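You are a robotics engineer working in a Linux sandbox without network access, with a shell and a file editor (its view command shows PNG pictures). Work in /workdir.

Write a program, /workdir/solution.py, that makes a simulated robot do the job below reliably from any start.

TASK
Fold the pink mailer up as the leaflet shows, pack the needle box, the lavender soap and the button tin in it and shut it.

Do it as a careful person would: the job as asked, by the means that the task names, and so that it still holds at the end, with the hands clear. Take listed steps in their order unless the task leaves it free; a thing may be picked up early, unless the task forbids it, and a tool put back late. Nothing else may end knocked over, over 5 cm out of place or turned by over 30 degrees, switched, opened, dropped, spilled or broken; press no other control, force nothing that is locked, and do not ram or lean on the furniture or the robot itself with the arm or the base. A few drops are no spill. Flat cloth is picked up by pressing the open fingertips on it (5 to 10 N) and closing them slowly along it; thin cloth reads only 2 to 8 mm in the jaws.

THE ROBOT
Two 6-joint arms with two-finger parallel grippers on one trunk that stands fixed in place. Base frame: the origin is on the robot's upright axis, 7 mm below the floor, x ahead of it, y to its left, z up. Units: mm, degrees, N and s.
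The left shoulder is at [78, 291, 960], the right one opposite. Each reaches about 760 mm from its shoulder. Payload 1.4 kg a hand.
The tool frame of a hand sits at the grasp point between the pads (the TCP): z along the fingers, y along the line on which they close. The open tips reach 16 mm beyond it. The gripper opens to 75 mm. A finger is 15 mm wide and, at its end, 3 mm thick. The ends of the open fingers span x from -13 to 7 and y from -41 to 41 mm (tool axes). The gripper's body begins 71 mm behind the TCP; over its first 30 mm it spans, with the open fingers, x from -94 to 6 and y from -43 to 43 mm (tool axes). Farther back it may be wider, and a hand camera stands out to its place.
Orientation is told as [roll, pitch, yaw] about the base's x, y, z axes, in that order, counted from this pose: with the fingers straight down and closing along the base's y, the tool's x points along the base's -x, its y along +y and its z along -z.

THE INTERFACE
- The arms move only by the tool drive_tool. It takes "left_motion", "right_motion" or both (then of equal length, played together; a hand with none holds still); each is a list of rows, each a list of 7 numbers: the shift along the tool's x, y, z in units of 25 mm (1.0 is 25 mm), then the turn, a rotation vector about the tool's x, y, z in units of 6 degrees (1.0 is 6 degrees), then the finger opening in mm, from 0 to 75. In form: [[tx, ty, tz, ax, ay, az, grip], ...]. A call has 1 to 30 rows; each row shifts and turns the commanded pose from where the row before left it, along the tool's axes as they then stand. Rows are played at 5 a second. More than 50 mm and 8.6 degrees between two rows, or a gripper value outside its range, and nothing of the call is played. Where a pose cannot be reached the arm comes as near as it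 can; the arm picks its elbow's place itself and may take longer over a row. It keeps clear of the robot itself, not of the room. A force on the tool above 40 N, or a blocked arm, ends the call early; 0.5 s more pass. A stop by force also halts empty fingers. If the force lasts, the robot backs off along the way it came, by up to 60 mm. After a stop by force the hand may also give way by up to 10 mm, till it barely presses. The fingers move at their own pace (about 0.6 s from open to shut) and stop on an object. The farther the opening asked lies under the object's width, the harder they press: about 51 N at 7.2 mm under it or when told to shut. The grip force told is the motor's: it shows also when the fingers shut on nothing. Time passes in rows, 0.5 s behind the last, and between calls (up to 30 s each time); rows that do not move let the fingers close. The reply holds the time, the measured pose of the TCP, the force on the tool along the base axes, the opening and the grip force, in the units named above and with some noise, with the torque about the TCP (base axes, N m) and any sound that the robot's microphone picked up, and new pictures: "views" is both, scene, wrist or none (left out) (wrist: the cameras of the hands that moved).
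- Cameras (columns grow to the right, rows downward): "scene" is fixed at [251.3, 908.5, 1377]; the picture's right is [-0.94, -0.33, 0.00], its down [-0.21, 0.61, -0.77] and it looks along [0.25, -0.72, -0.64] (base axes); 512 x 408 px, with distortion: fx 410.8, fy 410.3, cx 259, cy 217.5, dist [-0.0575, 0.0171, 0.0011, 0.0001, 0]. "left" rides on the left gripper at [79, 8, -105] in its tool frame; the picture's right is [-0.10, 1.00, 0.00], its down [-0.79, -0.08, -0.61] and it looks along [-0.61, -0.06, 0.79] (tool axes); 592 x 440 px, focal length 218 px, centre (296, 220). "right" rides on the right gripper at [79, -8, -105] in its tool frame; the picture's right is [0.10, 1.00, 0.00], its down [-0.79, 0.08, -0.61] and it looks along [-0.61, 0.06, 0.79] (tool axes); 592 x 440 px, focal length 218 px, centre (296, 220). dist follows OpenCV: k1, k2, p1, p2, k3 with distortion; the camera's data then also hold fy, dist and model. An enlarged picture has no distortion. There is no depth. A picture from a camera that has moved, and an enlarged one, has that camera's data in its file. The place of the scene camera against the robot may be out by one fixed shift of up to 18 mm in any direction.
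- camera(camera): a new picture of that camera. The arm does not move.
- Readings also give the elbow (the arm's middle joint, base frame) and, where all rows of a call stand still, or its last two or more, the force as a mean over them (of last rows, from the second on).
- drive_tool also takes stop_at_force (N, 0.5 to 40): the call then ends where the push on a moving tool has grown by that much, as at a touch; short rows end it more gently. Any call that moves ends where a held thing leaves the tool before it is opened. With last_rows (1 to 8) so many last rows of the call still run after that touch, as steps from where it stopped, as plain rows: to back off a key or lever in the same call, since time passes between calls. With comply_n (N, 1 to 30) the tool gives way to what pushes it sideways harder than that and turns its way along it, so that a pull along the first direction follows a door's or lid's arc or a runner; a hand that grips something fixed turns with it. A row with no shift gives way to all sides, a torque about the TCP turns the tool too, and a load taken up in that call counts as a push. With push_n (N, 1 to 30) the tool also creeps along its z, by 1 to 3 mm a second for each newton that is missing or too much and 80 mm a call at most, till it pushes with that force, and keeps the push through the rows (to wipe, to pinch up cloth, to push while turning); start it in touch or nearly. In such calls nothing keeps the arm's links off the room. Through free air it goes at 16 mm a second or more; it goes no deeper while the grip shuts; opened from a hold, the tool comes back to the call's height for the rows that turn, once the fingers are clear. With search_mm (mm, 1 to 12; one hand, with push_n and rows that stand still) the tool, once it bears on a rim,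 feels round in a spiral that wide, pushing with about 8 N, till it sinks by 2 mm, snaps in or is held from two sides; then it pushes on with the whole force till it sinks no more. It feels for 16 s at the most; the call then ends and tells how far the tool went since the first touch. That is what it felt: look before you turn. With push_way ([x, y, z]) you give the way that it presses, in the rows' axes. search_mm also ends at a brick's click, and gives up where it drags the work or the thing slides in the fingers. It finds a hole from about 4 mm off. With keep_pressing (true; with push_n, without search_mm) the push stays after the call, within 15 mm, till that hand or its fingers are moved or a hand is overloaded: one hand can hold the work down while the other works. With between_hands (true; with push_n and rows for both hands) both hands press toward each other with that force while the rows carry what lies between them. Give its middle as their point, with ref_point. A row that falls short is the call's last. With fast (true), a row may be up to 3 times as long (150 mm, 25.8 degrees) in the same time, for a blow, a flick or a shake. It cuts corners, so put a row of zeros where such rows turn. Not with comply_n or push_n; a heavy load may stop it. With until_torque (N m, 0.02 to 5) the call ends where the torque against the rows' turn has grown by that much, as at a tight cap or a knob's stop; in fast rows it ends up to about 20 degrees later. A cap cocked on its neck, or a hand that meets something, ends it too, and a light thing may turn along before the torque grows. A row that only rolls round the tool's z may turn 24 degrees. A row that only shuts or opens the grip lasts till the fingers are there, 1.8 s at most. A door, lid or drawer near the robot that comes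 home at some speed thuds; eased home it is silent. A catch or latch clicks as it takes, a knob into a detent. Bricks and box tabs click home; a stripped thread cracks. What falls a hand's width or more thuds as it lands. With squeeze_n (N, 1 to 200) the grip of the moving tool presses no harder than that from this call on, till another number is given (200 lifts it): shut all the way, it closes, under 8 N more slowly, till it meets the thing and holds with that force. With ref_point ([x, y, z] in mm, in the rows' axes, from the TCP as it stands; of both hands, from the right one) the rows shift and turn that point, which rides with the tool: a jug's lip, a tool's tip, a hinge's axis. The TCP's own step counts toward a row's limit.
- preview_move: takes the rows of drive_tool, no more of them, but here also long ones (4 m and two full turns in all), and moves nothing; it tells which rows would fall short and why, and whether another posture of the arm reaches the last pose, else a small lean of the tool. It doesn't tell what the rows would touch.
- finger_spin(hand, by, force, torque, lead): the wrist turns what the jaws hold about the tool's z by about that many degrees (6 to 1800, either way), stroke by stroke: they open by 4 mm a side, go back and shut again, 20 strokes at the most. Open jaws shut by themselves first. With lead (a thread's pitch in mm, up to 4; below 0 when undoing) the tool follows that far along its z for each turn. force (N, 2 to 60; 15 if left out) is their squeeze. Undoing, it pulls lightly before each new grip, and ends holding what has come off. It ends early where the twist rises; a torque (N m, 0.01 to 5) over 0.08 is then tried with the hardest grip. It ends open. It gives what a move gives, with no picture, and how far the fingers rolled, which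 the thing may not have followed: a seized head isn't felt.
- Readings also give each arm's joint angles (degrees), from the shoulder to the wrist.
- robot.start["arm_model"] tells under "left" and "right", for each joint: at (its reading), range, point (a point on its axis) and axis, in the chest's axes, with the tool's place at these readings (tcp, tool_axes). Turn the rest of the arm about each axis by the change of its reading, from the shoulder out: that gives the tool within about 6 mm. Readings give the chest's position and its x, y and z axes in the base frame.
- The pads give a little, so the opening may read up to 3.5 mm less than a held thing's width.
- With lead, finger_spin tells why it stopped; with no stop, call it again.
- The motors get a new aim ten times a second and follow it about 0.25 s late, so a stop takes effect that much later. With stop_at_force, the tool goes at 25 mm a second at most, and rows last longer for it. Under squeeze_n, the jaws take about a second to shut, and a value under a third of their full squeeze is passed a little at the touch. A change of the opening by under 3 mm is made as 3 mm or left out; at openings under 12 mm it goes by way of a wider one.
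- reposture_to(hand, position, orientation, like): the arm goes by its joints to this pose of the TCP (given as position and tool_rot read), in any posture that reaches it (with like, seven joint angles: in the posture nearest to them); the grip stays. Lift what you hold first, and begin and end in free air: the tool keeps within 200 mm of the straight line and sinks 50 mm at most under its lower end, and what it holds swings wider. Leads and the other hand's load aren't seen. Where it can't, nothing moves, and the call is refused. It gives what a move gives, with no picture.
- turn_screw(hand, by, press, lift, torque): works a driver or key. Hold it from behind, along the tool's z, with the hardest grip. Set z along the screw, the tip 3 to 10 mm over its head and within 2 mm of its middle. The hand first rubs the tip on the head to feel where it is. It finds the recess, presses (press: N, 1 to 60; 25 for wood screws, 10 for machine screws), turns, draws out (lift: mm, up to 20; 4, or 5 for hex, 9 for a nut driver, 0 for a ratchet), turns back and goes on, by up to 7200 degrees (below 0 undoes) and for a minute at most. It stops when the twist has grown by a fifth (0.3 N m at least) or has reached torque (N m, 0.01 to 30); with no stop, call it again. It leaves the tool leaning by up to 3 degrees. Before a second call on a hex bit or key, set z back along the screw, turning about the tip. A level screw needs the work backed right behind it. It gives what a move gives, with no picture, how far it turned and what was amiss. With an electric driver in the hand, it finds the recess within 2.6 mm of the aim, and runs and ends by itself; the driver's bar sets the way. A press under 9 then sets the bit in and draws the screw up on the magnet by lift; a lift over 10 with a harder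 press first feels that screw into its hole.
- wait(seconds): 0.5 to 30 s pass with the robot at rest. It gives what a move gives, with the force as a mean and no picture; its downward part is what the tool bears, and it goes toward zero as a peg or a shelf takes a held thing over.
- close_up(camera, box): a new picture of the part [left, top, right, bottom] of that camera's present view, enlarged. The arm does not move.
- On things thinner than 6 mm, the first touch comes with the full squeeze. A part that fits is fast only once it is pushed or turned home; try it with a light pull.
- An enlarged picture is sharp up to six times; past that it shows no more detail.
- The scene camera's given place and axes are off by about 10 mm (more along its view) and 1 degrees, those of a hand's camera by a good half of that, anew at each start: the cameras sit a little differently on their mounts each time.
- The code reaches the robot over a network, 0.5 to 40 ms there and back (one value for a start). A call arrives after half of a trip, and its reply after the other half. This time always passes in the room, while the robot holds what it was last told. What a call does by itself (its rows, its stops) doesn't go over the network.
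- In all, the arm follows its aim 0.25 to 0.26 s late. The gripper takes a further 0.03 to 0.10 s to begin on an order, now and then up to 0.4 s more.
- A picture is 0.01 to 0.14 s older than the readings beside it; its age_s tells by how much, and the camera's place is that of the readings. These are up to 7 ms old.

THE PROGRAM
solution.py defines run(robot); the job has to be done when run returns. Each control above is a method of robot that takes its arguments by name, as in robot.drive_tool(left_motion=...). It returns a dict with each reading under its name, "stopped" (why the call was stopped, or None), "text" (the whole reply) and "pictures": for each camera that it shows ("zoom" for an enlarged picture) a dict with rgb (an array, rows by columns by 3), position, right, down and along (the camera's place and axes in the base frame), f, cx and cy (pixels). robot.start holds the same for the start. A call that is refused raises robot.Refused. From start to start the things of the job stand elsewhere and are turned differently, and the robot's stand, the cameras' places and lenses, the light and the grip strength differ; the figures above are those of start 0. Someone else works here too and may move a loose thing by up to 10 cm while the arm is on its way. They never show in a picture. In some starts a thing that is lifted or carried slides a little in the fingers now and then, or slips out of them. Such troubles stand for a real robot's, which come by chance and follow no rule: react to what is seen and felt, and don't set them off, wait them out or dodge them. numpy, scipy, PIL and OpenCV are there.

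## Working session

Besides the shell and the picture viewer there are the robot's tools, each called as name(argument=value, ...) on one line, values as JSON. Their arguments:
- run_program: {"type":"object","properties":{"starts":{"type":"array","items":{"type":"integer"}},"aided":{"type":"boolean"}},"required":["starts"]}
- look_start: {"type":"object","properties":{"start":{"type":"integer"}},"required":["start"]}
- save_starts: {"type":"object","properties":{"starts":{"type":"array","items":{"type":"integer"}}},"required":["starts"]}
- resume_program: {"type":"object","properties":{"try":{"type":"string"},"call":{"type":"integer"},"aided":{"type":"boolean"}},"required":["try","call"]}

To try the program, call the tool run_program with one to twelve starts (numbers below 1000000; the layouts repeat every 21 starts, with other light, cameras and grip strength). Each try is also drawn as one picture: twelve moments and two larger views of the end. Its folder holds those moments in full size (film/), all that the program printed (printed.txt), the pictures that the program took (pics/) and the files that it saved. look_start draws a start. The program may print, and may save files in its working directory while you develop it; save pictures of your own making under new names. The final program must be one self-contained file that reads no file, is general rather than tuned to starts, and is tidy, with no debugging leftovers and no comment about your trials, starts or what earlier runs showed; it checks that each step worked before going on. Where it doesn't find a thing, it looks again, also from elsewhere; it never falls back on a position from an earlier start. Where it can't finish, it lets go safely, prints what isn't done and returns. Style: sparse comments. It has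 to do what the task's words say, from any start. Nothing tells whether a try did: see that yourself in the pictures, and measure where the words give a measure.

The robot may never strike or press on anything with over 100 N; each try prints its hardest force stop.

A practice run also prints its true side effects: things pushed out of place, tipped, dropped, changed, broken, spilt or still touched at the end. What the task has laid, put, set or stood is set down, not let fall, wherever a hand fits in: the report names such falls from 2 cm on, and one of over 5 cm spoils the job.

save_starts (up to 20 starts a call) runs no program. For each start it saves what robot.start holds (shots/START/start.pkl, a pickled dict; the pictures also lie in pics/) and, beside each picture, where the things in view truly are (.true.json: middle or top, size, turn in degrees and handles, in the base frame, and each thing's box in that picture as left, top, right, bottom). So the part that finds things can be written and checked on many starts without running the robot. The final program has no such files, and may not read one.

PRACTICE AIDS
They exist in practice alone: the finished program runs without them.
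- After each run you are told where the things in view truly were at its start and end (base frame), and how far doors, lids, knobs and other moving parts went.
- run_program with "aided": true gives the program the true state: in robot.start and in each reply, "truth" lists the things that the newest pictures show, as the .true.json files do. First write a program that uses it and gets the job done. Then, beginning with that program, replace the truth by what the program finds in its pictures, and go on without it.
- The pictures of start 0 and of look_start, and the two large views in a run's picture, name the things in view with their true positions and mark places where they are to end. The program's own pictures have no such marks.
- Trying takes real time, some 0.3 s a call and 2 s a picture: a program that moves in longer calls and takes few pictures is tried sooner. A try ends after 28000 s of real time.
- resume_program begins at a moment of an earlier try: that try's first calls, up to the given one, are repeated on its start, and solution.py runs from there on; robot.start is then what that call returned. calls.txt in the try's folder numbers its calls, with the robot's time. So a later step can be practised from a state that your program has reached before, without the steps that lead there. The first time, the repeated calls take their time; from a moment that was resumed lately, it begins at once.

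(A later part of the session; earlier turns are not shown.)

```bash
cd /workdir && grep -h -o -E '>> pack [a-z]+|put \[[^]]*\] -?[0-9]+ [0-9]+' runs/1{16,18,20}_start*/log.txt | python3 -c "
import sys,re,numpy as np,collections
D=collections.defaultdict(list)
for l in sys.stdin:
    if l.startswith('>>'): n=l.split()[2]
    else: D[n].append([float(x) for x in re.findall(r'-?\d+\.?',l)])
np.set_printoptions(precision=1,suppress=True,linewidth=220)
for n,a in D.items():
    a=np.array(a);print(n,len(a));
    for i,k in enumerate(['u','v','w','yaw','tilt']): print(' ',k,' '.join(str(int(x)) for x in a[:,i]))
"; ls runs/120_start22 | grep -v -E 'state|look' | tr '\n' ' '; python3 -c "
import pickle;d=pickle.load(open(sorted(__import__('glob').glob('runs/120_start22/after*.pkl'))[-1],'rb'));print([ (k,v) for k,v in d['T'].items() if 'tin' in str(k) or 'soap' in str(k)])"
```

```text
needle 32
  u -54 -53 -56 -56 -48 -56 -52 -58 -56 -57 -56 -56 -49 -55 -53 -56 -51 -54 -54 -54 -56 -51 -55 -49 -50 -53 -51 -58 -54 -56 -53 -54
  v -1 0 5 6 5 8 1 8 6 6 6 -2 -3 4 4 4 2 3 6 2 3 4 3 4 4 3 5 5 0 8 2 5
  w 10 9 10 9 10 9 10 9 9 9 10 9 10 9 10 10 9 10 10 10 10 9 10 10 10 10 9 9 9 9 9 10
  yaw 2 0 4 0 0 1 3 2 1 -2 2 1 -1 2 2 4 2 3 5 5 3 -5 2 2 0 4 3 3 1 1 0 1
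  tilt 0 0 0 0 0 0 0 0 0 0 0 0 0 0 0 0 0 0 0 0 0 0 0 0 0 0 0 0 0 0 0 0
lavender 31
  u 51 46 53 52 52 44 52 52 55 51 53 49 55 52 54 56 53 53 55 45 53 51 54 52 53 53 51 50 51 49 54
  v 2 3 -2 -1 -2 9 -2 1 0 1 3 -2 -1 2 1 1 -1 1 -3 4 0 -3 2 -2 -3 -4 1 1 9 4 -2
  w 10 10 10 10 10 10 10 10 10 10 10 10 10 10 10 10 10 10 10 10 10 10 10 10 10 10 10 10 10 10 10
  yaw 0 -1 0 0 1 0 -1 -2 0 0 -4 2 0 -3 -4 0 0 1 0 -1 -2 0 1 -1 1 0 0 -1 -1 3 -1
  tilt 0 0 0 0 0 0 0 0 0 0 0 0 0 0 0 0 0 0 0 0 0 0 0 0 0 0 0 0 0 0 0
button 31
  u -3 1 3 -1 -3 -5 2 0 3 -1 1 -2 2 1 0 1 -3 1 0 -4 0 -6 2 -2 1 3 3 -3 -4 -7 0
  v -1 -1 -2 -1 1 2 -1 0 3 -1 1 5 -3 -2 1 6 2 -2 0 0 0 -3 0 -3 0 2 0 2 -1 0 -1
  w 10 19 10 10 18 10 10 10 10 10 10 10 10 10 10 10 10 10 10 19 10 10 10 10 10 10 10 10 10 10 10
  yaw -47 -67 -21 -14 -61 -75 -32 47 6 -51 15 -80 6 50 9 10 39 18 -52 -67 17 -24 6 -81 -13 -64 -74 -32 -82 -67 69
  tilt 0 24 0 0 20 0 0 0 0 0 0 0 0 0 0 0 0 0 0 22 0 0 0 0 0 0 0 0 0 0 0
above0532.pkl above0532.views above0580.pkl above0580.views above0625.pkl above0625.views after0540.pkl after0540.views after0588.pkl after0588.views after0632.pkl after0632.views calls.txt film film.png held0528.pkl held0528.views held0575.pkl held0575.views held0622.pkl held0622.views log.txt over0524.pkl over0524.views over0568.pkl over0568.views over0615.pkl over0615.views pics printed.txt solution.py survey0037.views survey0107.views [('lavender soap', {'name': 'lavender soap', 'centre': [400.0, -12.0, 747.0], 'size': [75.0, 50.0, 17.0], 'yaw': 178.0, 'tilt': 0, 'foot_top_z': [739.0, 756.0], 'n': 632}), ('button tin', {'name': 'button tin', 'centre': [397.0, 37.0, 756.0], 'size': [51.0, 51.0, 17.0], 'yaw': 112.0, 'tilt': 22, 'foot_top_z': [735.0, 776.0], 'n': 632})]
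```

```bash
cd /workdir && cat exp/lays.py exp/feas.py exp/charts.py; ls -d runs/1{16,18,20}_start{2,23,5,26,47,14,35,56} 2>/dev/null; ls runs/118_start26/*.state | sed 's/.*\///' | sort -n | tail -5
```

```text
exec(open('/workdir/exp/feas.py').read())
def layout(n):
    f=Fake();f.start=pickle.load(open(f'/workdir/shots/{n}/start.pkl','rb'));rig=Rig(Spy(f));T=truth_of(n);P=f.start['pictures']
    V=[View(P['scene'],rig)]+[View(P[a.side],rig,a) for a in rig.arms];t=T['pink mailer'];m=Mailer([*t['centre'],(t['yaw']-90)%360-270,0]+[0]*16);th=things_to_pack();tb=Table(V,m,th)
    k=next(x for x in th if x.name in T);i=th.index(k);by=T[k.name]['yaw']-(4,-5,0)[i];c=vec(*T[k.name]['centre'])-heading(by+90)*(0,95,-95)[i]
    for x,o,w in zip(th,(0,95,-95),(4,-5,0)): x.middle=c+heading(by+90)*o;x.yaw=by+w
    g=table_grid(c[2],4);tb.low=box_distance((g-c)@turn(Z*by),0,vec(65,145,9));tb.tall=4*ndimage.distance_transform_edt(~((tb.tall<=0)&(g[...,0]>650)&(g[...,0]+g[...,1]*.6>620)&(g[...,1]<560)&(tb.low>80)))
    for a in rig.arms: a.aim=a.command=chain(a.side,PARKED[a.side])[:2];a.q=PARKED[a.side]
    adopt(rig);return Job(rig,m,tb)
exec(open('/workdir/exp/sim.py').read())
class Done(Exception): pass
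def bare_table(z):
    t=Table.__new__(Table);t.height=z-1.4;t.things=[];t.low=t.tall=np.full((250,400),500.);t.offset=150;t.inward=X;return t
def job_at(pose,folds={},z=742):
    return Job(Rig(Spy(Fake())),Mailer([pose[0],pose[1],z,pose[2],0]+[0]*len(CREASES)).folded(folds),bare_table(z))
def recipe_of(H,step,*a):
    def p(r,*_): raise Done(r)
    H.prepare=p
    try: getattr(H,step)(*a)
    except Done as d: del H.prepare;return d.args[0]
_G={}
def _one(p):
    H=_G['H'];pl=H.plan(*_G['r'](H.mailer.moved(*p)));return '.' if not pl.path else ('0123456789' if pl.arm.side=='left' else 'abcdefghij')[int(pl.cost//10)]
def fmap(step,folds,*a,xs=(340,380,420),ys=(0,80,160,240,320),ws=range(-15,-151,-15),r=None):
    H=_G['H']=job_at((400,0,-90),folds);_G['r']=r or recipe_of(H,step,*a);print(step,a,'yaw',list(ws),'x',xs)
    with multiprocessing.get_context('fork').Pool(2) as P:
        for y in ys: print(f'{y:4}','|'.join(''.join(P.map(_one,[(x,y,w) for w in ws],1)) for x in xs),flush=True)
WALLS={'front':80,'back':74,'lid':-37}
TRAY={'front':89,'back':89,'lid':-38,**{(k,s):90 for s in(-1,1) for k in('front ear','back ear','outer','top','inner')}}
def worst(H,arm,p):
    b=balls(arm.side,p['q'],p.get('grip',0));out=[]
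    for n in NAMES:
        g=p['shape'].distance(b,[k for k in NAMES if k!=n]);l=BALL_ROOM+BALL_RADIUS-g
        if n in p.get('touch',()): l=np.where(BULKY,l-8,-9)
        if l.max()>1: i=l.argmax();out.append(f'{short(n)}:{l.max():.0f}@{HAND[i,:3] if i<len(HAND) else i}')
    l=BALL_ROOM+BALL_RADIUS-(b[:,2]-H.table.height+2)
    return out+[f'table:{l.max():.0f}']*int(l.max()>1)+[f'plate:{j:.0f}' for j in [jostling(bodies(arm,p['q'],20,p.get('push',0*Z)),[])] if j>1]
def explain(H,pts,arm):
    c,path=H.planner.stroke(arm,pts,limit=200);print(arm.side,round(min(c,999)))
    g=0
    for p in path or []: g=p.setdefault('grip',g);m=p['shape'];print('  ',m.local(p['at']).round(),'z',p['axes'][:,2]@m.axes,'x',p['axes'][:,0]@m.axes,p['q'].round(),*worst(H,arm,p))
exec(open('/workdir/exp/sim.py').read())
import glob,json
def board(s):
    for f in glob.glob(f'/workdir/shots/{s%21}/pics/*.true.json'):
        d=json.load(open(f));L=d if isinstance(d,list) else d.get('things',d)
        for t in L:
            if 'board' in t['name']: return t
ims=[]
for d in sorted(sum([glob.glob(f'/workdir/runs/{r}') for r in sys.argv[1:]],[])):
    f=sorted(glob.glob(d+'/survey*.views'))
    if not f: continue
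    f=f[-1];n=int(f[-10:-6]);s=int(d.split('start')[1]);H=fake_job(d.split('/')[-1]+f'/{n}');b=board(s)
    if not b: continue
    T=Table(load_views(H.rig,f),H.mailer,things_to_pack())
    C=np.array([to_own(H,vec(*b['centre'])+turn(Z*b['yaw'])@vec(65*i,145*j,0)) for i,j in((1,1),(1,-1),(-1,-1),(-1,1))])
    print(s,T.low[cells(C)].round(),T.low[cells((C+np.roll(C,1,0))/2)].round())
    im=np.dstack([np.where(T.low<=0,255,np.where(T.low<15,90,0))]*3).astype(np.uint8);im[T.tall<=0]=(255,128,0);im=cv2.resize(im,None,fx=2,fy=2,interpolation=0)
    cv2.polylines(im,[(np.array(cells(C)).T[:,::-1]*2).astype(np.int32)],1,(0,0,255));c=np.array(cells(C.mean(0)))*2;c=np.clip(c,120,[380,680]);im=im[c[0]-120:c[0]+120,c[1]-120:c[1]+120].copy();cv2.putText(im,str(s),(5,20),0,.7,(0,255,0),2);ims.append(im)
while len(ims)%6: ims.append(ims[0]*0)
cv2.imwrite('/workdir/v/a.png',np.vstack([np.hstack(ims[i:i+6]) for i in range(0,len(ims),6)]))
runs/116_start14
runs/118_start23
runs/118_start26
runs/118_start35
runs/120_start56
973.state
983.state
993.state
1004.state
1016.state
```

```bash
cd /workdir && cat > /tmp/t47.py <<'E'
exec(open('/workdir/exp/feas.py').read())
H=fake_job('118_start26/993');print(fmt(H.mailer))
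for pose in (481,117,-101),(490,110,-101),(472,125,-101):
    H=fake_job('118_start26/993');H.mailer=H.mailer.moved(*pose).folded({'lid':2,'tuck':59})
    for a in H.rig.arms: a.aim=a.command=chain(a.side,PARKED[a.side])[:2]
    adopt(H.rig)
    try: H.tuck_in()
    except Trouble as e: print('T',e)
    print()
E
OMP_NUM_THREADS=1 python3 /tmp/t47.py; ./lg.sh 118 23 | head -24
```

```text
[328.8 166.4 732.6] y-52.6 front=89 back=89 lid=82 tuck=96 fe-=90 be-=90 w-=94 o-=90 t-=90 i-=90 fe+=90 be+=90 w+=85 o+=90 t+=90 i+=90
plan 57 right plan 2 left felt 89.0 
plan 58 right plan 2 left felt 89.0 
plan 56 right plan 1 left felt 89.0 
--- runs/118_start23
 calibrate 0.32 0.81|bias [4.1 0.9 -2.1] 0.8 [364.1 378.9 746.9] y-65.2 things [-5.5 -5 -1 ] 0 [-4.9 -7.4 0.2] 2 [-6.1 -5.4 2.6] 13|B [335 215 -50] 21 1|S [350 249 -51] 4 l|== 44 [348, 243] y-48 |S [336 230 -48] 1 l|== 54 [340, 231] y-48 |plan 24 l calibrate 0.57 0.84|bias [0.4 3.7 -1.1] 0.0 [340.4 234.7 747.9] y-48.0 things [3 0.4 -3.6] 1 [4.9 2.8 -4.8] 4 [3 -0.8 0.3] -1
>> start_lid plan 23 l == 120 [338, 229] y-47 lid=13
>> start_front plan 3 l == 139 [339, 228] y-48 front=16
>> fold_front plan 11 r == 163 [348, 235] y-46 front=84 fe-=-12 fe+=-12
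>> stand_lid B [320 260 -10] 31 13|S [320 275 -35] 1 l|== 174 [322, 272] y-37 lid=16|S [320 275 -15] 1 l|== 185 [322, 274] y-16 front=82 ~ fe-=-17(-12)|S [320 260 -10] 1 l|== 197 [323, 260] y-11 |B [320 260 -10] 31 13|S [320 260 -10] 1 l|== 208 [321, 258] y-11 front=80 ~ fe-=-18(-12)|B [320 260 -10] 31 13|S [320 260 -10] 1 l|== 219 [323, 258] y-11 front=78|B [320 260 -10] 30 13|S [320 260 -10] 1 l|== 228 [320, 260] y-11 |B [320 260 -10] 30 13|S [320 260 -10] 1 l|== 237 [320, 258] y-11 |B None 28 29|plan 34 l == 258 [320, 260] y-11 lid=52 tuck=5
>> fold_back B [410 200 -120] 11 5|S [335 290 -60] 1 l|== 268 [333, 294] y-60 front=77|S [410 200 -120] 1 l|== 278 [410, 197] y-120 ~ tuck=12(5)|plan 31 r == 298 front=70 back=73 lid=-28 be-=-8 be+=-8 ~ tuck=13(5) be-=-14(-8)
>> fold_ear front 1 B [395 20 -85] 11 1|S [395 20 -85] 1 l|== 309 [398, 16] y-86 ~ w+=8(1)|plan 10 r == 331 fe+=81
>> fold_ear back 1 plan 17 r == 353 [400, 15] y-85 be+=82 ~ tuck=11(5)
>> fold_ear front -1 plan 11 l == 374 front=85 fe-=81 ~ w+=10(1)
>> fold_ear back -1 plan 19 l == 394 [401, 16] y-85 fe-=71 be-=81 ~ tuck=11(5) w+=9(1)
>> start_side 1 plan 9 r == 408 i+=26 ~ tuck=10(5)
>> raise_side 1 plan 6 r == 427 o+=38 i+=49
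>> roll_side 1 plan 15 r |== 476 [398, 17] y-85 be-=81 ~ tuck=12(5)
>> start_side -1 plan 9 l == 489 i-=27 ~ w-=-4(1)
>> raise_side -1 plan 13 l == 509 [399, 17] y-86 t-=3 i-=49 t+=95 i+=86
>> roll_side -1 plan 17 l |== 542 
>> pack needle box B [380 245 -70] 8 4|S [380 245 -70] 1 l|== 581 [380, 241] y-71 |plan 7 l off [5 2 6] 1 held [14 3 -1] above [10 0 -5] slip [-2 -4 -5] drift [-1 3 0] put [-56 -2 9] 1 0 == 610 [381, 241] y-71 ~ tuck=-4(5)
>> pack lavender soap B [395 -25 -90] 4 1|S [395 -25 -90] 1 l|== 626 [395, -24] y-90 lid=-20|plan 5 l off [2 -4 1] -1 held [15 1 -5] above [14 6 -6] slip [1 -9 -3] drift [5 2 0] put [53 3 10] -4 0 TROUBLE the lavender soap is not seen in the mailer|== 658 [400, -27] y-90 lid=-25
>> pack lavender soap == 668 
>> pack button tin B [410 35 -90] 23 3|S [410 35 -90] 1 l|== 701 [408, 30] y-91 |B None 15 29|plan 21 r off [0 -3 -1] 120 held [6 4 -9] above [5 3 -6] slip [2 -0 -2] drift [-1 0 0] put [1 1 10] 15 0 == 730 [407, 30] y-91 
>> fold_tuck B [440 95 -105] 18 2|S [440 95 -105] 1 l|== 741 [436, 90] y-105 |plan 17 r == 762 [437, 90] y-105 lid=-23 tuck=60 t-=93 i-=86
>> start_wing 1 plan 9 r == 782 [436, 90] y-106 lid=-25 w+=50 ~ lid=-19(-25)
>> fold_wing 1 plan 10 r |## STOP 793 stopped in row 1 (right hand): the held thing l the tool|== 807 t-=91
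```

```bash
cd /workdir && cat > /tmp/t47.py <<'E'
exec(open('/workdir/exp/feas.py').read())
for pose,lid,tuck in ((481,117,-101),2,59),((481,117,-101),8,66),((490,110,-101),14,62),((400,20,-85),2,59),((400,20,-85),10,62),((400,20,-85),25,80),((400,20,-130),5,60),((400,20,-40),5,60):
    H=fake_job('118_start26/993');H.mailer=H.mailer.moved(*pose).folded({'lid':lid,'tuck':tuck});H.failures=2
    for a in H.rig.arms: a.aim=a.command=chain(a.side,PARKED[a.side])[:2]
    adopt(H.rig);print(pose,lid,tuck)
    try: H.prepare(lid_tucking,SQUARE,HARD)
    except Trouble as e: print('T',e)
    print()
E
OMP_NUM_THREADS=1 python3 /tmp/t47.py; grep -n -A22 '^def leading' src/55_strokes.py; grep -n -A12 '^def ridge_pins' src/55_strokes.py;  grep -n -A14 '^def wall_grips' src/55_strokes.py
```

```text
(481, 117, -101) 2 59
   best pose [365  95 -75] 29 9
   shift None 28 None
T the hands do not reach

(481, 117, -101) 8 66
   best pose [365  95 -75] 29 9
   shift None 28 None
T the hands do not reach

(490, 110, -101) 14 62
   best pose [365  95 -75] 28 9
   shift None 28 None
T the hands do not reach

(400, 20, -85) 2 59
plan 32 left 
(400, 20, -85) 10 62
plan 31 left 
(400, 20, -85) 25 80
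plan 29 left 
(400, 20, -130) 5 60
plan 37 right 
(400, 20, -40) 5 60
   best pose [365  95 -75] 29 9
   shift None 28 None
T the hands do not reach

121:def leading(shapes, edge, opening=40, away=45, steady=900, ease=25, first=None, touch=()):
122-    """A stroke that pinches a panel some way inside its edge and leads it through some shapes.
123-
124-    If the mailer has another shape at first, the closing fingers take the panel from there.
125-    """
126-    def point(shape, back=0, actual=None, **more):
127-        _, outward, normal = rim(shape, edge)
128-        place, _, across = rim(actual or shape, edge)
129-        return dict(at=lambda tools: place - back * np.cross(across, np.cross(tools[..., 2], across)),
130-                    shape=actual or shape, options=pinching(normal),
131-                    wish=lambda tools: (angle_to(tools[..., 2], -outward) / ease) ** 2,
132-                    steady=steady, touch=[edge[0], *touch], step=15, **more)
133-
134-    frames = [shape.on(edge[0], 0, 0)[1] for shape in shapes]
135-    led = [point(shape, turned=frame @ last.T) for shape, frame, last in zip(shapes[1:], frames[1:], frames)]
136-    return [point(shapes[0], away, first, grip=opening), point(shapes[0], 0, first), point(shapes[0], grip=0, rows=7),
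137-            *led, point(shapes[-1], grip=opening, rows=4), point(shapes[-1], away)]
138-
139-
140-def carrying(shape, thing, yaw, foot, last_yaw, tilt=0 * Z):
141-    """A stroke that takes a thing by its sides, across a yaw, and sets it down turned and perhaps on an edge."""
142-    def lean(tools, up):
143-        return (angle_to(tools @ vec(sin(15), 0, cos(15)), -up) / 18) ** 2
228:def ridge_pins(shape, sides=(-1, 1), force=22):
229-    """Holds that lay the shut fingers across a finished side from outside."""
230-    def slanting(side):
231-        way = shape.way(-side * sin(50), 0.15, -cos(50))
232-        return lambda tools: (angle_to(tools[..., 2], way) / 8) ** 2 + (tools[..., 2, 0] / 0.25) ** 2
233-
234-    return [dict(at=shape.at(s * 92, -22, HEIGHT + 2), push=-force * Z, shape=shape, wish=slanting(s),
235-                 touch=[*side_panels(s), ('wing', s)]) for s in sides]
236-
220:def wall_grips(shape, sides, force=18):
221-    """Holds that take a finished side by its ridge and press it down."""
222-    edges = [(('outer', s), (s * 152, v, 3.4), (s, 0)) for v in (0, -12, -24) for s in sides]
223-    return [dict(leading([shape], edge, ease=40)[1], at=rim(shape, edge)[0], first=rim(shape, edge)[0], grip=30,
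224-                 push=-force * Z, touch=side_panels(edge[0][1]))
225-            for edge in edges]
226-
227-
228-def ridge_pins(shape, sides=(-1, 1), force=22):
229-    """Holds that lay the shut fingers across a finished side from outside."""
230-    def slanting(side):
231-        way = shape.way(-side * sin(50), 0.15, -cos(50))
232-        return lambda tools: (angle_to(tools[..., 2], way) / 8) ** 2 + (tools[..., 2, 0] / 0.25) ** 2
233-
234-    return [dict(at=shape.at(s * 92, -22, HEIGHT + 2), push=-force * Z, shape=shape, wish=slanting(s),
```

```bash
cd /workdir && cat src/50_survey.py; cat runs/121_start44/pics/062_left.json | head -c 600; echo; cat runs/121_start44/pics/060_scene.json | head -c 600
```

```text
# ---------------------------------------------------------------- getting to know the place

USUAL_TABLE = 742.0
EYE, GAZE = vec(81, 0, -121), vec(-0.4, 0, 0.92)
PARKED = {'left': vec(25, 5, 95, 70, 0, 0), 'right': vec(-25, 5, 95, 70, 0, 0)}


def by_joints(arm, q):
    """Waypoints from the arm's aim to a posture, straight in its joints."""
    start = solve(arm.side, *arm.aim)[0]
    count = int(abs((q - start) * [2, 2, 2, 1.2, 1.2, 1]).max() / 5.5) + 2
    return [dict(zip(('at', 'axes'), chain(arm.side, each)[:2]), step=40) for each in np.linspace(start, q, count)[1:]]


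def lookouts(arm, target, count):
    """Postures, as unlike as can be, from which the hand's camera looks down on a target."""
    swing = np.clip(bearing(target - SHOULDER[arm.side]), -45, 45)
    q = np.random.default_rng(0).uniform([swing - 45, -10, 40, 0, -40, -95], [swing + 45, 60, 125, 82, 40, 95], (30000, 6))
    tip, axes, joints = chain(arm.side, q)
    eye, gaze = tip + axes @ EYE, axes @ GAZE
    safe = ((gaze[:, 2] < -0.6) & (abs(tip[:, 2] - target[2] - 215) < 85) & (eye[:, 2] - target[2] > 200)
            & (abs(np.stack([tip, eye])[..., 0] - 385) < 155).all(0) & (joints[4][0][:, 0] < 540)
            & (tip[:, 1] * np.sign(SHOULDER[arm.side][1]) > -120))
    miss = np.linalg.norm(eye + gaze * (target[2] - eye[:, 2:]) / gaze[:, 2:] - target, axis=1)[safe]
    found = q[safe][np.argsort(np.maximum(miss, 90), kind='stable')[:120]]
    chosen = [found[0]]
    while len(chosen) < count:
        gaps = np.linalg.norm((found[:, None] - chosen) * [1.5, 1.5, 1, 1, 1, 0.5], axis=2)
        chosen.append(found[gaps.min(1).argmax()])
    return sorted(chosen, key=lambda each: each[5])


def tour(rig, arm, postures):
    """Take a picture from each of some postures, learning on the way how the joints lag."""
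    views, ways, errors = [], [], []
    for q in postures:
        rig.move(arm, *by_joints(arm, q), dict(rows=2))
        ways.append(arm.way)
        errors.append(arm.joints_for(*arm.aim)[0] - arm.q)
        views.append(rig.view(arm))
    arm.lag += (np.array(ways) * errors).sum(0) / (len(ways) + 3)
    arm.sag += np.sum(errors, 0) / (len(ways) + 5)
    rig.move(arm, *by_joints(arm, PARKED[arm.side]))
    return views


def discover(rig):
    """Find the flat blank, from more places if need be."""
    views = [rig.view(), *map(rig.view, rig.arms)]
    rig.move_together({arm: by_joints(arm, PARKED[arm.side]) for arm in rig.arms})
    for arm in None, *rig.arms:
        views += tour(rig, arm, lookouts(arm, vec(420, arm.tip[1] / 2, USUAL_TABLE), 3)) if arm else [rig.view()]
        blank, seen = find_blank(views, USUAL_TABLE)
        if seen > 0.55:
            return blank
    raise Trouble('the mailer is not to be seen')


def survey(rig, guess, things, count):
    """Calibrate both arms and all cameras on the flat blank; returns it and a chart of the table round it."""
    views = [rig.view()]
    for arm in rig.arms:
        views += tour(rig, arm, lookouts(arm, guess.at(0, 60, 0), count))
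    blank = find_blank(views[1:], guess.centre[2])[0]
    postures = [arm.joints_for(*arm.aim)[0] for arm in rig.arms]
    error, seen = calibrate(rig, views, blank)
    print('   calibrate %.2f %.2f' % (error, seen))  # DEBUG
    for arm, q in zip(rig.arms, postures):
        arm.aim = chain(arm.side, q + arm.offsets)[:2]
    if error > 1.3 or seen < 0.6:
        raise Trouble('the pictures of the mailer do not agree')
    Table(views, blank, things)
    for x, y in np.median([thing.middle[:2] for thing in things], 0), (500, -100), (400, -400), (450, 450):
        arm = rig.left if y > 200 else rig.right
        views += tour(rig, arm, lookouts(arm, vec(x, y, blank.table), 3))
        table = Table(views, blank, things)
        if all([locate(thing, views[2 * count + 1:], 60) for thing in things]):
            table.views = views  # DEBUG
            return blank, table
    raise Trouble('not all three things are to be seen')

{"position": [404.5, 250.1, 1038.6], "right": [-0.9849, 0.1484, 0.0893], "down": [0.1589, 0.9795, 0.1237], "along": [-0.0691, 0.136, -0.9882], "f": 217.9, "cx": 296.0, "cy": 220.0, "age_s": 0.053}
{"position": [-264.3, 493.5, 1993.5], "right": [-0.3425, -0.9395, 0.0], "down": [-0.7927, 0.289, -0.5367], "along": [0.5042, -0.1838, -0.8438], "f": 545.4, "cx": 259.0, "cy": 217.5, "fy": 544.6, "dist": [-0.0575, 0.0171, 0.0011, 0.0001, 0], "model": "radial", "age_s": 0.106}
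```

save_starts(starts=[44])

```text
shots/44: start.pkl, pics/000_scene.true.json, pics/000_right.true.json, pics/000_left.true.json
```

```bash
cd /workdir && cat > /tmp/t44.py <<'E'
exec(open('/workdir/exp/feas.py').read())
import glob,json
f=Fake();f.start=pickle.load(open('/workdir/shots/44/start.pkl','rb'));rig=Rig(Spy(f));P=f.start['pictures']
[View(P[a.side],rig,a) for a in rig.arms]
for a in rig.arms: a.aim=a.command=chain(a.side,PARKED[a.side])[:2];a.q=PARKED[a.side]
adopt(rig)
def pics(lo,hi):
    out=[]
    for p in sorted(glob.glob('/workdir/runs/121_start44/pics/*.png')):
        n,k=p.split('/')[-1][:-4].split('_')
        if lo<=int(n)<=hi: out.append(View(dict(json.load(open(p[:-3]+'json')),rgb=cv2.imread(p)[...,::-1].copy()),rig,getattr(rig,k,None)))
    return out
V=pics(60,106);blank=find_blank(V[1:],747)[0];print(calibrate(rig,V,blank),fmt(blank));V+=pics(107,115);th=things_to_pack();T=Table(V,blank,th)
[locate(t,V[19:],60) for t in th];print([t.middle for t in th])
m=blank
for n,e in (133,{'lid':16}),(155,{'front':16}),(183,{'front':84}),(195,{}),(207,{}),(219,{}),(243,{'lid':50}),(255,{}):
    W=pics(n,n+2);m=m.folded(e);m,q=real_follow(W,[m.moved(*m.pose+y*Z) for y in ((0,15,30,-15) if n<255 else (-40,-60,-80,-100))],list(e));print(n,fmt(m),q,T.lack(m,m.pose[None]))
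    if n==243: m0=m
H=Job(rig,m0,T);H.things=th;H.truth=0*Z,0*Z,0;keep(H,'/workdir/runs/121_start44/243')
im=np.dstack([np.where(T.low<=0,255,np.where(T.low<15,90,0))]*3).astype(np.uint8);im[T.tall<=0]=(255,128,0)
g=table_grid(T.height,4);im[m0.distance(g)<3]=(180,100,255)
for t in th: im[t.distance(g+12*Z)<1]=(0,255,0)
cv2.imwrite('/workdir/v/a.png',cv2.resize(im,None,fx=2.5,fy=2.5,interpolation=0)[::-1,::-1])
H.fold_back()
E
OMP_NUM_THREADS=1 python3 /tmp/t44.py
```

```text
(np.float64(0.5618902333532563), 0.8672672672672672) [351.6 250.2 752.7] y-47.9 
[array([600. ,  26. , 768.3]), array([608. , 114. , 768.3]), array([584. , -66. , 768.3])]
133 [350.6 247.1 752.7] y-45.6 lid=13 w+=-1 0.8648132941230976 [10.7]
155 [350.7 245.7 752.7] y-46.3 front=15 lid=15 be-=1 w-=1 o-=1 w+=-2 0.8058071904889802 [9.4]
183 [356.  254.5 752.7] y-47.4 front=83 lid=16 fe-=-10 be-=2 w-=2 o-=1 fe+=-11 w+=-2 0.8629992754163828 [10.7]
195 [321.3 290.4 752.7] y-40.9 front=82 lid=16 fe-=-10 be-=2 w-=2 o-=1 fe+=-10 w+=-2 0.8552941278319082 [-12.2]
207 [321.5 261.7 752.7] y-5.4 front=80 lid=15 fe-=-11 be-=2 w-=1 fe+=-11 w+=-2 0.784527172052201 [-3.6]
219 [354.5 215.8 752.7] y10.0 front=78 lid=15 fe-=-10 be-=1 w-=1 fe+=-12 0.7910780508088755 [-6.3]
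243 [355.1 215.4 752.7] y9.7 front=78 back=1 lid=52 tuck=4 fe-=-12 be-=1 o-=1 fe+=-12 w+=-3 0.7661821609055444 [-6.3]
255 [396.5 160.3 752.7] y-119.3 front=78 back=-1 lid=51 tuck=4 fe-=-11 be-=1 fe+=-11 w+=-2 0.8076838450257189 [5.9]
   best pose [ 380  155 -120] 16 4
   shift [ 395.  155. -120.] 1 left
plan 16 right 
```

View /workdir/v/a.png

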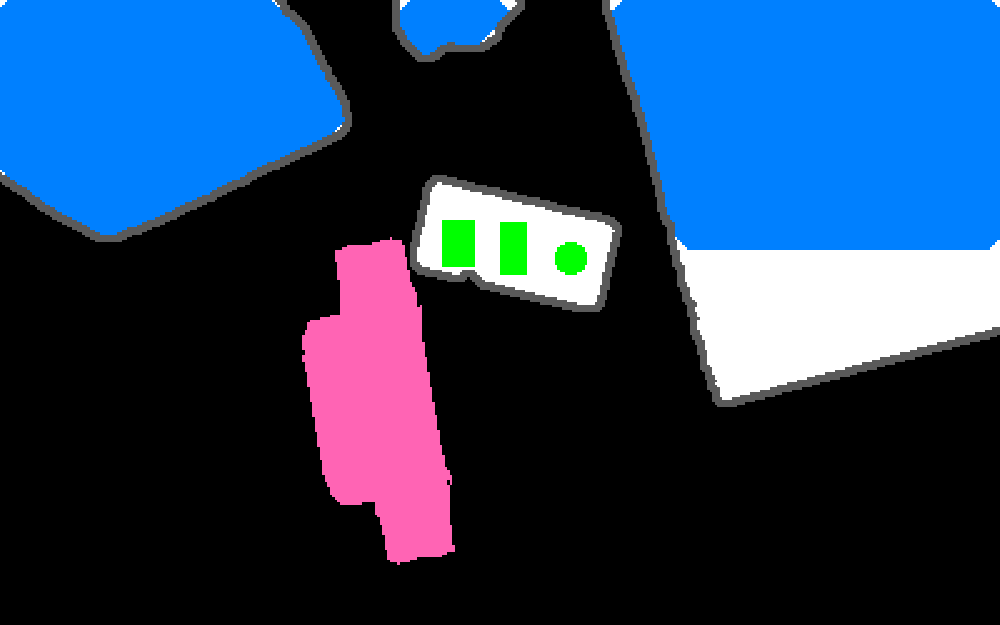

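```bash
cd /workdir && cat exp/ed.py && python3 - <<'E'
exec(open('exp/ed.py').read())
W='src/60_work.py'
between(W,"    def stopover(self, goal):","    def nudge(self",'''    def stopover(self, goal):
        """The pose to make for next on a free way to another."""
        def scrapes(stops):
            lack = np.maximum(self.table.lack(self.mailer, np.linspace(start, stops, 24)) - tight, 0)
            return 60 * lack.max(0) + apart(stops, start) * lack.mean(0)

        start = self.mailer.pose
        tight = np.clip(self.table.lack(self.mailer, np.array([start, goal])).max(), 3, 12)
        if not scrapes(goal):
            return goal
        toll = 10 * np.maximum(self.table.lack(self.mailer, POSES), 0)
        first, rest, poses = way_lengths(start, toll), way_lengths(goal, toll), POSES.reshape(-1, 3)
        lengths = first + rest + 500 * (rest > rest[first.argmin()] - 30)
        likely = np.argsort(lengths)[np.r_[:200, 200:3000:7]]
        cramped = beyond(-poses[likely, 0], -min(goal[0], 365), 8)
        return poses[likely[np.argmin(scrapes(poses[likely]) + cramped + lengths[likely] + 0.5 * rest[likely])]]

''')
sub(W,'''def slides(blank):''','''def way_lengths(pose, toll):
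    """The length of the best way from a pose to each of the others, with a toll for each one that it passes."""
    lengths, steps = apart(POSES, pose) ** 2 / 10 + 1e5 * (apart(POSES, pose) > 30), apart(POSES[:3, :3, :3], POSES[1, 1, 1])
    for _ in range(90):
        lengths = np.minimum(lengths, ndimage.grey_erosion(lengths, structure=-steps, mode='nearest') + toll)
    return lengths.ravel()


def slides(blank):''')
E
grep -n -B2 -A8 'def stopover' src/60_work.py | head -30; grep -n 'def nudge' src/60_work.py; grep -n 'slot' src/*.py exp/*.py | cut -c1-170
```

```text
def sub(path,a,b):
    s=open(path).read();assert s.count(a)==1,(path,a,s.count(a));open(path,'w').write(s.replace(a,b))
def between(path,a,b,new):
    s=open(path).read();i=s.index(a);j=s.index(b,i) if b else len(s);open(path,'w').write(s[:i]+new+s[j:])
187-            self.note(arm, f'g{share:.2f}')  # DEBUG
188-
189:    def stopover(self, goal):
190-        """The pose to make for next on a free way to another."""
191-        def scrapes(stops):
192-            lack = np.maximum(self.table.lack(self.mailer, np.linspace(start, stops, 24)) - tight, 0)
193-            return 60 * lack.max(0) + apart(stops, start) * lack.mean(0)
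194-
195-        start = self.mailer.pose
196-        tight = np.clip(self.table.lack(self.mailer, np.array([start, goal])).max(), 3, 12)
197-        if not scrapes(goal):
206:    def nudge(self, goal, pushes=()):
src/30_model.py:200:    def __init__(self, name, size, slot, colour):
src/30_model.py:201:        self.name, self.size, self.slot, self.colour = name, vec(*size), slot, colour
src/70_job.py:211:        """Close the fingers just so far that a side's tabs stand over their slots, for a clamped side cannot sink; press it."""
src/70_job.py:285:        """Set a thing into its slot, as the hand's own camera sees both."""
src/70_job.py:291:        drift = fitted([view], self.mailer, [1.5] * len(CREASES)).at(*thing.slot, 0) - self.mailer.at(*thing.slot, 0)
src/70_job.py:299:        thing.middle = self.mailer.at(*thing.slot, 10)
src/70_job.py:305:            foot, tilt = mailer.at(*thing.slot, CARD / 2), mailer.way(0, -thing.slot[0] / 3)
exp/aboves.py:7:    ok=real_locate(th,[v],25,lean);o=(th.middle-c)@m.axes;s=(fitted([v],m,[1.5]*16).at(*th.slot,0)-m.at(*th.slot,0))@m.axes
exp/aboves.py:8:    print(d[5:],n,th.name[0],LOG[-1],'in hand',o,'box',s,'predicted',(o-s)[:2],'actual',M.local(vec(*T[th.name]['centre']))[:2]-th.slot)
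exp/pk.py:17:                    c,p=H.planner.stroke(arm,carrying(m,th,yaw,m.at(*th.slot,th.size[2]+1.4),m.yaw+g+90*(not th.round)))
```

```bash
cd /workdir && python3 - <<'E'
exec(open('exp/ed.py').read())
W='src/60_work.py';J='src/70_job.py';S='src/55_strokes.py';M='src/30_model.py'
sub(W,'''    lengths, steps = apart(POSES, pose) ** 2 / 10 + 1e5 * (apart(POSES, pose) > 30), apart(POSES[:3, :3, :3], POSES[1, 1, 1])
''','''    direct, steps = apart(POSES, pose), apart(POSES[:3, :3, :3], POSES[1, 1, 1])
    lengths = np.where(direct < direct.min() + 10, direct, 1e5)
''')
between(W,"    def arrange(self","    def prepare(self",'''    def arrange(self, recipe, usual, easy=EASY):
        """Bring the mailer into a pose that suits a step; returns the plan for it.

        The recipe gives the strokes and holds that would do for the mailer in a given pose.
        """
        def short_of(pose, tolerance):
            return pose is not None and apart(self.mailer.pose, pose) > tolerance

        goal, plan = None, Plan(HARD)
        for attempt in range(9):
            if self.mailer.roll:
                self.set_upright()
                continue
            plan = self.plan(*recipe(self.mailer))
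            if plan.cost < easy + 2 * attempt - 10 * self.failures or attempt == 8:
                break
            if not short_of(goal, 15):
                goal = self.best_pose(recipe, usual, plan.cost - 6)
            if not short_of(goal, 10 if plan.path else 0) or not self.shift(goal):
                break
        print('plan', round(plan.cost), plan.arm and plan.arm.side, end=' ')  # DEBUG
        return plan if plan.path or not self.failures else self.plan(*recipe(self.mailer), 2 * HARD)

''')
between(W,"    def tow(self","        self.rig.move(arm, *path[1:-2], dict(rows=2)",'''    def tow(self, goal):
        """The plan that leads the mailer toward a pose by its front wall, or else by a finished side."""
        start, flat = self.mailer.pose, [('front ear', s) for s in (-1, 1) if self.mailer['front ear', s] < 20]
        for share in (1, 0.6, 0.3):
            shapes = [self.mailer.moved(*pose) for pose in np.linspace(start, start + share * (goal - start), 6)]
            fronts = [leading(shapes, ('front', (u, -103), (0, -1)), 30, touch=flat) for u in (0, -40, 40)]
            sides = [leading(shapes, (('outer', s), (s * 152, -24, 3.4), (s, 0)), 30, ease=40, touch=side_panels(s))
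                     for s in (-1, 1) if self.mailer.rolled(s)]
            for strokes in fronts, sides:
                plan = self.plan(strokes)
                if plan.cost < 45:
                    return plan
        return self.nudge(goal)

    def shift(self, goal):
        """Slide the mailer toward another pose; returns whether there was a way to."""
        goal = self.stopover(goal)
        plan = self.tow(goal) if self.mailer['front'] > 55 else self.nudge(goal, slides(self.mailer))
        print('   shift', plan.path and plan.path[-1]['shape'].pose.round(), round(plan.cost), plan.arm and plan.arm.side)  # DEBUG
        if not plan.path:
            return False
        arm, path = self.begin(plan)
''')
sub(W,'''        self.mailer = path[-1]['shape']
        self.look()
''','''        self.mailer = path[-1]['shape']
        self.look()
        return True
''')
E
./build.sh exp/full.py; cat > /tmp/t47.py <<'E'
exec(open('/workdir/exp/feas.py').read())
H=fake_job('118_start26/993')
for lid in -25,2,25:
  for pose in (481,117,-101),(400,20,-40),(400,20,-130),(380,100,-70),(340,200,0):
    m=H.mailer.moved(*pose).folded({'lid':lid,'tuck':59});shapes=[m.moved(*p) for p in np.linspace(pose,(380,60,-80),6)]
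    print(lid,pose,[round(H.plan([leading(shapes,('front',(u,-103),(0,-1)),30,ease=e) for u in (0,-40,40)]).cost) for e in (25,40)],[round(H.plan([leading(shapes,(('outer',s),(s*152,v,3.4),(s,0)),30,ease=40,touch=side_panels(s)) for s in(-1,1)]).cost) for v in (-24,-34)])
m=H.mailer.moved(481,117,-101).folded({'lid':2,'tuck':59})
for a in H.rig.arms: explain(H,leading([m],('front',(0,-103),(0,-1)),30)[:2],a)
H=fake_job('121_start44/243');H.fold_back()
E
OMP_NUM_THREADS=1 python3 /tmp/t47.py
```

```text
-25 (481, 117, -101) [1, 1] [60, 60]
-25 (400, 20, -40) [1, 1] [60, 60]
-25 (400, 20, -130) [1, 1] [60, 60]
-25 (380, 100, -70) [1, 1] [60, 60]
-25 (340, 200, 0) [60, 60] [60, 60]
2 (481, 117, -101) [60, 60] [60, 60]
2 (400, 20, -40) [60, 60] [60, 60]
2 (400, 20, -130) [60, 60] [60, 60]
2 (380, 100, -70) [6, 6] [60, 60]
2 (340, 200, 0) [6, 5] [60, 60]
25 (481, 117, -101) [60, 60] [60, 60]
25 (400, 20, -40) [60, 60] [60, 60]
25 (400, 20, -130) [60, 60] [60, 60]
25 (380, 100, -70) [60, 60] [60, 60]
25 (340, 200, 0) [60, 60] [60, 60]
left 22
   [-37. -58.  72.] z [ 0.8  0.  -0.6] x [-0.6  0.  -0.8] [ -2.  42.  95.  55. -54. 106.]
   [  0. -57.  46.] z [ 0.8  0.  -0.6] x [-0.6  0.  -0.8] [ -7.  43. 100.  41. -55.  97.] w-:5@67
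right 23
   [ 39. -58.  69.] z [-0.9  0.  -0.5] x [ 0.5  0.  -0.9] [ 38.  40. 112. -25.  34. -24.]
   [  0. -57.  46.] z [-0.9  0.  -0.5] x [ 0.5  0.  -0.9] [ 41.  48. 103. -25.  32. -22.] tuck:5@67
   best pose [ 380  155 -120] 16 4
   shift [350. 305. -15.] 1 left
   shift [335. 335. -45.] 1 left
   shift [ 380.  155. -120.] 2 left
plan 16 right 
```

```bash
cd /workdir && cat > /tmp/t47.py <<'E'
exec(open('/workdir/exp/feas.py').read())
H=fake_job('118_start26/993')
for lid in -25,2:
  m=H.mailer.moved(420,60,-95).folded({'lid':lid,'tuck':59})
  for a in H.rig.arms:
    for s in -1,1: explain(H,leading([m],(('outer',s),(s*152,-24,3.4),(s,0)),30,ease=40,touch=side_panels(s))[:3],a)
E
OMP_NUM_THREADS=1 python3 /tmp/t47.py; sed -n 1,40p src/55_strokes.py
```

```text
left 3
   [-95. -50.  90.] z [ 0.   0.6 -0.8] x [-0.  -0.8 -0.6] [-28.   7. 137.   3.  13. -20.]
   [-95. -24.  54.] z [ 0.   0.6 -0.8] x [-0.  -0.8 -0.6] [-27.  18. 135.  -6.  12. -18.]
   [-95. -24.  54.] z [ 0.   0.6 -0.8] x [-0.  -0.8 -0.6] [-27.  18. 135.  -6.  12. -18.]
left 76
   [ 95. -43.  94.] z [-0.   0.4 -0.9] x [-0.  -0.9 -0.4] [-50.  34.  92.  35.  17. -43.]
   [ 95. -24.  54.] z [-0.   0.4 -0.9] x [-0.  -0.9 -0.4] [-49.  41.  91.  29.  17. -41.] w+:4@[-80.   0. -92.]
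   [ 95. -24.  54.] z [-0.   0.4 -0.9] x [-0.  -0.9 -0.4] [-49.  41.  91.  29.  17. -41.] w+:11@[-79.  12. -73.]
right 3
   [-95. -50.  90.] z [ 0.   0.6 -0.8] x [-0.  -0.8 -0.6] [ 62.  63.  43.  58. -32.  62.]
   [-95. -24.  54.] z [ 0.   0.6 -0.8] x [-0.  -0.8 -0.6] [ 59.  69.  41.  54. -31.  60.]
   [-95. -24.  54.] z [ 0.   0.6 -0.8] x [-0.  -0.8 -0.6] [ 59.  69.  41.  54. -31.  60.]
right 16
   [ 95. -46.  93.] z [-0.   0.5 -0.9] x [-0.  -0.9 -0.5] [ 48.  24. 109.  27. -23.  49.] plate:3
   [ 95. -24.  54.] z [-0.   0.5 -0.9] x [-0.  -0.9 -0.5] [ 45.  31. 109.  19. -22.  46.]
   [ 95. -24.  54.] z [-0.   0.5 -0.9] x [-0.  -0.9 -0.5] [ 45.  31. 109.  19. -22.  46.] w+:5@[-79.  12. -73.]
left 86
   [-95. -61.  79.] z [ 0.   0.8 -0.6] x [-0.  -0.6 -0.8] [-35.   7. 160. -37.  24. -19.] tuck:3@67 plate:4
   [-95. -24.  54.] z [ 0.   0.8 -0.6] x [-0.  -0.6 -0.8] [-31.  20. 153. -46.  21. -16.] front:9@[ -1.  -7. -45.]
   [-95. -24.  54.] z [ 0.   0.8 -0.6] x [-0.  -0.6 -0.8] [-31.  20. 153. -46.  21. -16.] front:9@[ -1.  -7. -45.]
left 999
right 999
right 187
   [ 95. -46.  93.] z [-0.   0.5 -0.9] x [-0.  -0.9 -0.5] [ 48.  24. 109.  27. -23.  49.] tuck:5@[-80.  29. -92.] plate:3
   [ 95. -24.  54.] z [-0.   0.5 -0.9] x [-0.  -0.9 -0.5] [ 45.  31. 109.  19. -22.  46.] tuck:11@67 w+:9@[-55.   0. -92.]
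   [ 95. -24.  54.] z [-0.   0.5 -0.9] x [-0.  -0.9 -0.5] [ 45.  31. 109.  19. -22.  46.] tuck:11@67 w+:15@[-79.  12. -73.]
# ---------------------------------------------------------------- strokes

def thickness(tools, ways, length=13):
    """How far the end of the shut fingers stands out one way, for each attitude."""
    end = HAND[HAND[:, 2] >= -length]
    return (np.einsum('...ij,...i->...j', tools, ways) @ end[:, :3].T + end[:, 3]).max(-1, keepdims=True)


def beyond(values, limit, scale):
    return (np.maximum(values - limit, 0) / scale) ** 2


def rim(shape, edge):
    """A point on a panel's edge, the way out of the panel there and the way in which the panel folds."""
    panel, point, outward = edge
    place, axes = shape.on(panel, *point)
    return place, axes @ unit(vec(*outward, 0)), axes[:, 2]


def behind(shape, edge, force=0, gap=0, reach=13, **more):
    """A stroke's point with the fingertips behind a panel, bearing on its edge or just inside of it."""
    place, outward, normal = rim(shape, edge)

    def slope(tools):
        return np.maximum(np.degrees(np.arctan2(-tools[..., 2] @ normal, -tools[..., 2] @ outward)), 0)

    def at(tools):
        angle = slope(tools)[..., None]
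        face, back = cos(angle) * normal - sin(angle) * outward, cos(angle) * outward + sin(angle) * normal
        tip = place - back * reach - face * (thickness(tools, face, reach) + CARD / 2 + gap)
        sunk = np.maximum(shape.table + 1 + thickness(tools, -Z) - tip[..., 2:], 0)
        return tip + back * sunk / np.maximum(back[..., 2:], 0.3)

    def wish(tools):
        return beyond(slope(tools), 45, 10) + beyond(-tools[..., 0] @ normal, 0.2, 0.12)

    point = dict(at=at, wish=wish, shape=shape, step=10)
    if gap <= 0:
        point.update(push=force * normal, touch=[edge[0], PANELS[edge[0]][0]])
    return dict(point, **more)
```

```bash
cd /workdir && sed -n 41,81p src/55_strokes.py; sed -n 100,120p src/55_strokes.py; sed -n 162,219p src/55_strokes.py
```

```text
def shoving(shapes, edge, force, **more):
    """A stroke that pushes a panel on through some shapes."""
    return [behind(shapes[0], edge, gap=12, **more)] + [
        behind(shape, edge, force * min(i, 1), -8 * (i < 2), **more) for i, shape in enumerate(shapes)]


def poking(shapes, panel, spot, force):
    """A stroke that pushes a panel on through some shapes with the very fingertips."""
    def point(shape, gap, push):
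        place, axes = shape.on(panel, *spot)
        way = axes[:, 2] * np.sign(force)
        return dict(at=lambda tools: place - way * (thickness(tools, way) + CARD / 2 + gap), shape=shape,
                    push=push * way, step=10)

    return [point(shapes[0], 14, 0)] + [point(shape, 1, abs(force) * min(i, 1)) for i, shape in enumerate(shapes)]


def beside(shape, edge, out, up=-CARD / 2, **more):
    """A stroke's point with the upright fingers' flat side toward the edge of a panel."""
    place, outward, _ = rim(shape, edge)
    level = shape.way(*edge[2])
    options = np.vstack([attitude(-Z, np.cross(Z, level * side)) @ spin(Y, np.arange(-30, 31, 5)) for side in (-1, 1)])
    return dict(at=lambda tools: place + 3 * level + out * outward + (up + 7 * abs(tools[..., 2:, 0])) * Z, shape=shape,
                options=options, wish=lambda tools: (tools[..., 2, 0] / 0.25) ** 2, **{'steady': 100, 'step': 12, **more})


def prying(shapes, edge, force):
    """A stroke that presses against the edge of a flat panel and so lifts it."""
    lifting = [beside(shape, edge, 0, -1, push=-force * rim(shape, edge)[1], touch=[edge[0]]) for shape in shapes[1:]]
    return [beside(shapes[0], edge, 14, 22), beside(shapes[0], edge, 8), *lifting, beside(shapes[-1], edge, 15, 0, push=0 * Z)]


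def nudging(shapes, edge):
    """A stroke that pushes the flat blank by an edge through some poses."""
    pushing = [beside(shape, edge, 0, push=-3 * Z - 2 * shape.way(*edge[2]), touch=NAMES, steady=10) for shape in shapes]
    return [beside(shapes[0], edge, 18, 22), beside(shapes[0], edge, 14), *pushing,
            beside(shapes[-1], edge, 8, 4, push=0 * Z, rows=3), beside(shapes[-1], edge, 14, 25)]




def straddling(shape, side, outside, gap, inside, lean, inward=0):
    """A stroke's point with one fingertip on a side's inner wall and one by its outer wall, some way from the top."""
    v = lean - 13
    near = shape.on(('outer', side), side * (171.4 - outside), v, -CARD / 2 - gap)[0]
    far, axes = shape.on(('inner', side), side * (178.2 + inside), v, -CARD / 2)
    return dict(at=(near + far) / 2, grip=min(np.linalg.norm(far - near), 75), options=pinching(far - near),
                touch=side_panels(side),
                wish=lambda tools: ((tools[..., 2] @ shape.way(0, 1) - sin(lean)) / 0.2) ** 2,
                shape=shape, push=2.5 * axes[:, 2] - shape.way(side * inward, 0), step=8, rows=2)


def palming(shape, side, force):
    """A stroke's point with the fingers astride a rolled side and the edge of the gripper's body on its ridge."""
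    options = np.array([attitude(shape.way(0, sin(lean), -cos(lean)), shape.way(0, -1)) for lean in (38, 42)])
    return dict(at=lambda tools: shape.at(side * 95, -34, HEIGHT + 3) - tools @ PALM_EDGE, options=options,
                shape=shape, touch=side_panels(side),
                hug=True, grip=15, push=-force * Z, step=6, rows=4)


def forking(shape, side):
    """A stroke in which one finger sweeps a wing round onto the lid, and the other then meets it from behind."""
    corner, axes = shape.on('lid', side * 87, 192)
    outward, normal = side * axes[:, 0], axes[:, 2]

    def point(out, ahead, grip, angle, **more):
        return dict(at=corner + out * outward + (ahead - grip / 2) * normal, grip=grip, options=pinching(normal),
                    shape=shape.folded({('wing', side): angle}), touch=[('wing', side), 'lid'], steady=60, step=10,
                    wish=lambda tools: (angle_to(tools[..., 2], -outward) / 30) ** 2, **more)

    return [point(62, 36, 52, 55), point(20, 39, 52, 70), point(-12, 42, 52, 112),
            point(-34, 28, 38, 142), point(-38, 14, 14, 161, rows=12), point(-38, 30, 40, 140), point(36, 44, 54, 95)]


def tucking(shape, lid, tuck, gap=0, force=0):
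    """A stroke's point with one fingertip on the tuck flap and, once that is bent right in, the other on the lid."""
    shape, tilt = shape.folded({'lid': lid, 'tuck': tuck}), max(lid - 28, 0)
    near, (hinge, axes) = shape.on('tuck', 0, 291, -CARD / 2 - gap)[0], shape.on('lid', 0, 129.8, -CARD / 2)
    across = shape.way(0, cos(tilt), sin(tilt))
    grip = min((hinge - near) @ axes[:, 2] / (across @ axes[:, 2]) + 18 * (tuck < 120), 75)
    return dict(at=near + across * grip / 2, grip=grip, options=pinching(across), shape=shape, step=8, steady=6, rows=3,
                evenly=True, touch=['lid', 'tuck'], push=force * shape.way(0, sin(18 + lid / 2), -cos(18 + lid / 2)),
                wish=lambda tools: (tools[..., 2] @ shape.way(1, 0) / 0.4) ** 2)


def lowering(shape, lid, tilt, grip):
    """A stroke's point with the rear fingertip on the lid and the other one out in front of the mailer."""
    shape, across = shape.folded({'lid': lid, 'tuck': 180 - lid}), shape.way(0, cos(tilt), sin(tilt))
    return dict(tucking(shape, lid, 180 - lid), at=shape.on('lid', 0, 190, -CARD / 2)[0] - across * grip / 2, grip=grip,
                options=pinching(across), push=-4.5 * shape.way(0, cos(lid), sin(lid)), touch=['lid', 'tuck', 'front'], alone=True)


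def watching(shape, arm, target, slant):
    """A stroke's point from which a hand's camera looks down on a target, at some slant from that hand's side."""
    way = unit(slant * vec(0.55, -0.8 * np.sign(SHOULDER[arm.side][1]), 0) - Z)
    gaze = unit(GAZE + 0.12 * slant * X)
    return dict(at=lambda tools: target - tools @ (EYE + (290 + 70 * slant) * gaze), shape=shape, options=ATTITUDES, grip=38,
                room=30, wish=lambda tools: (angle_to(tools @ gaze, way) / 9) ** 2 + 2 * (1 + tools[..., 0, 0]))


def upright(tools):
    return (angle_to(tools[..., 2], -Z) / 22) ** 2 + (tools[..., 2, 1] / 0.3) ** 2


def pins(shape, spots, force=14, **more):
    """Holds that press the shut fingertips on some spots of the flat card."""
    return [dict(at=shape.at(*spot, CARD / 2), push=-force * Z, shape=shape, wish=upright, **more) for spot in spots]


def clasp(shape, wall, side, force=14):
    """A hold that takes an ear and turns it down onto the floor, which also stands its wall upright."""
    ear, v = (wall + ' ear', side), 1 if wall == 'back' else -1
    stood, edge, rest = shape.folded({wall: 93, ear: 90}), (ear, (side * 131, v * 102), (0, v)), 93 - shape[wall]
    fingers = shape.way(0, sin(8 + v * rest / 2), -cos(8 + v * rest / 2))
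    return dict(leading([stood], edge, steady=0)[1], at=rim(stood, edge)[0], first=rim(shape, edge)[0], grip=24, push=-force * Z,
                askew=shape.way(-v * rest, 0), roll=360, wish=lambda tools: (angle_to(tools[..., 2], fingers) / 20) ** 2)
```

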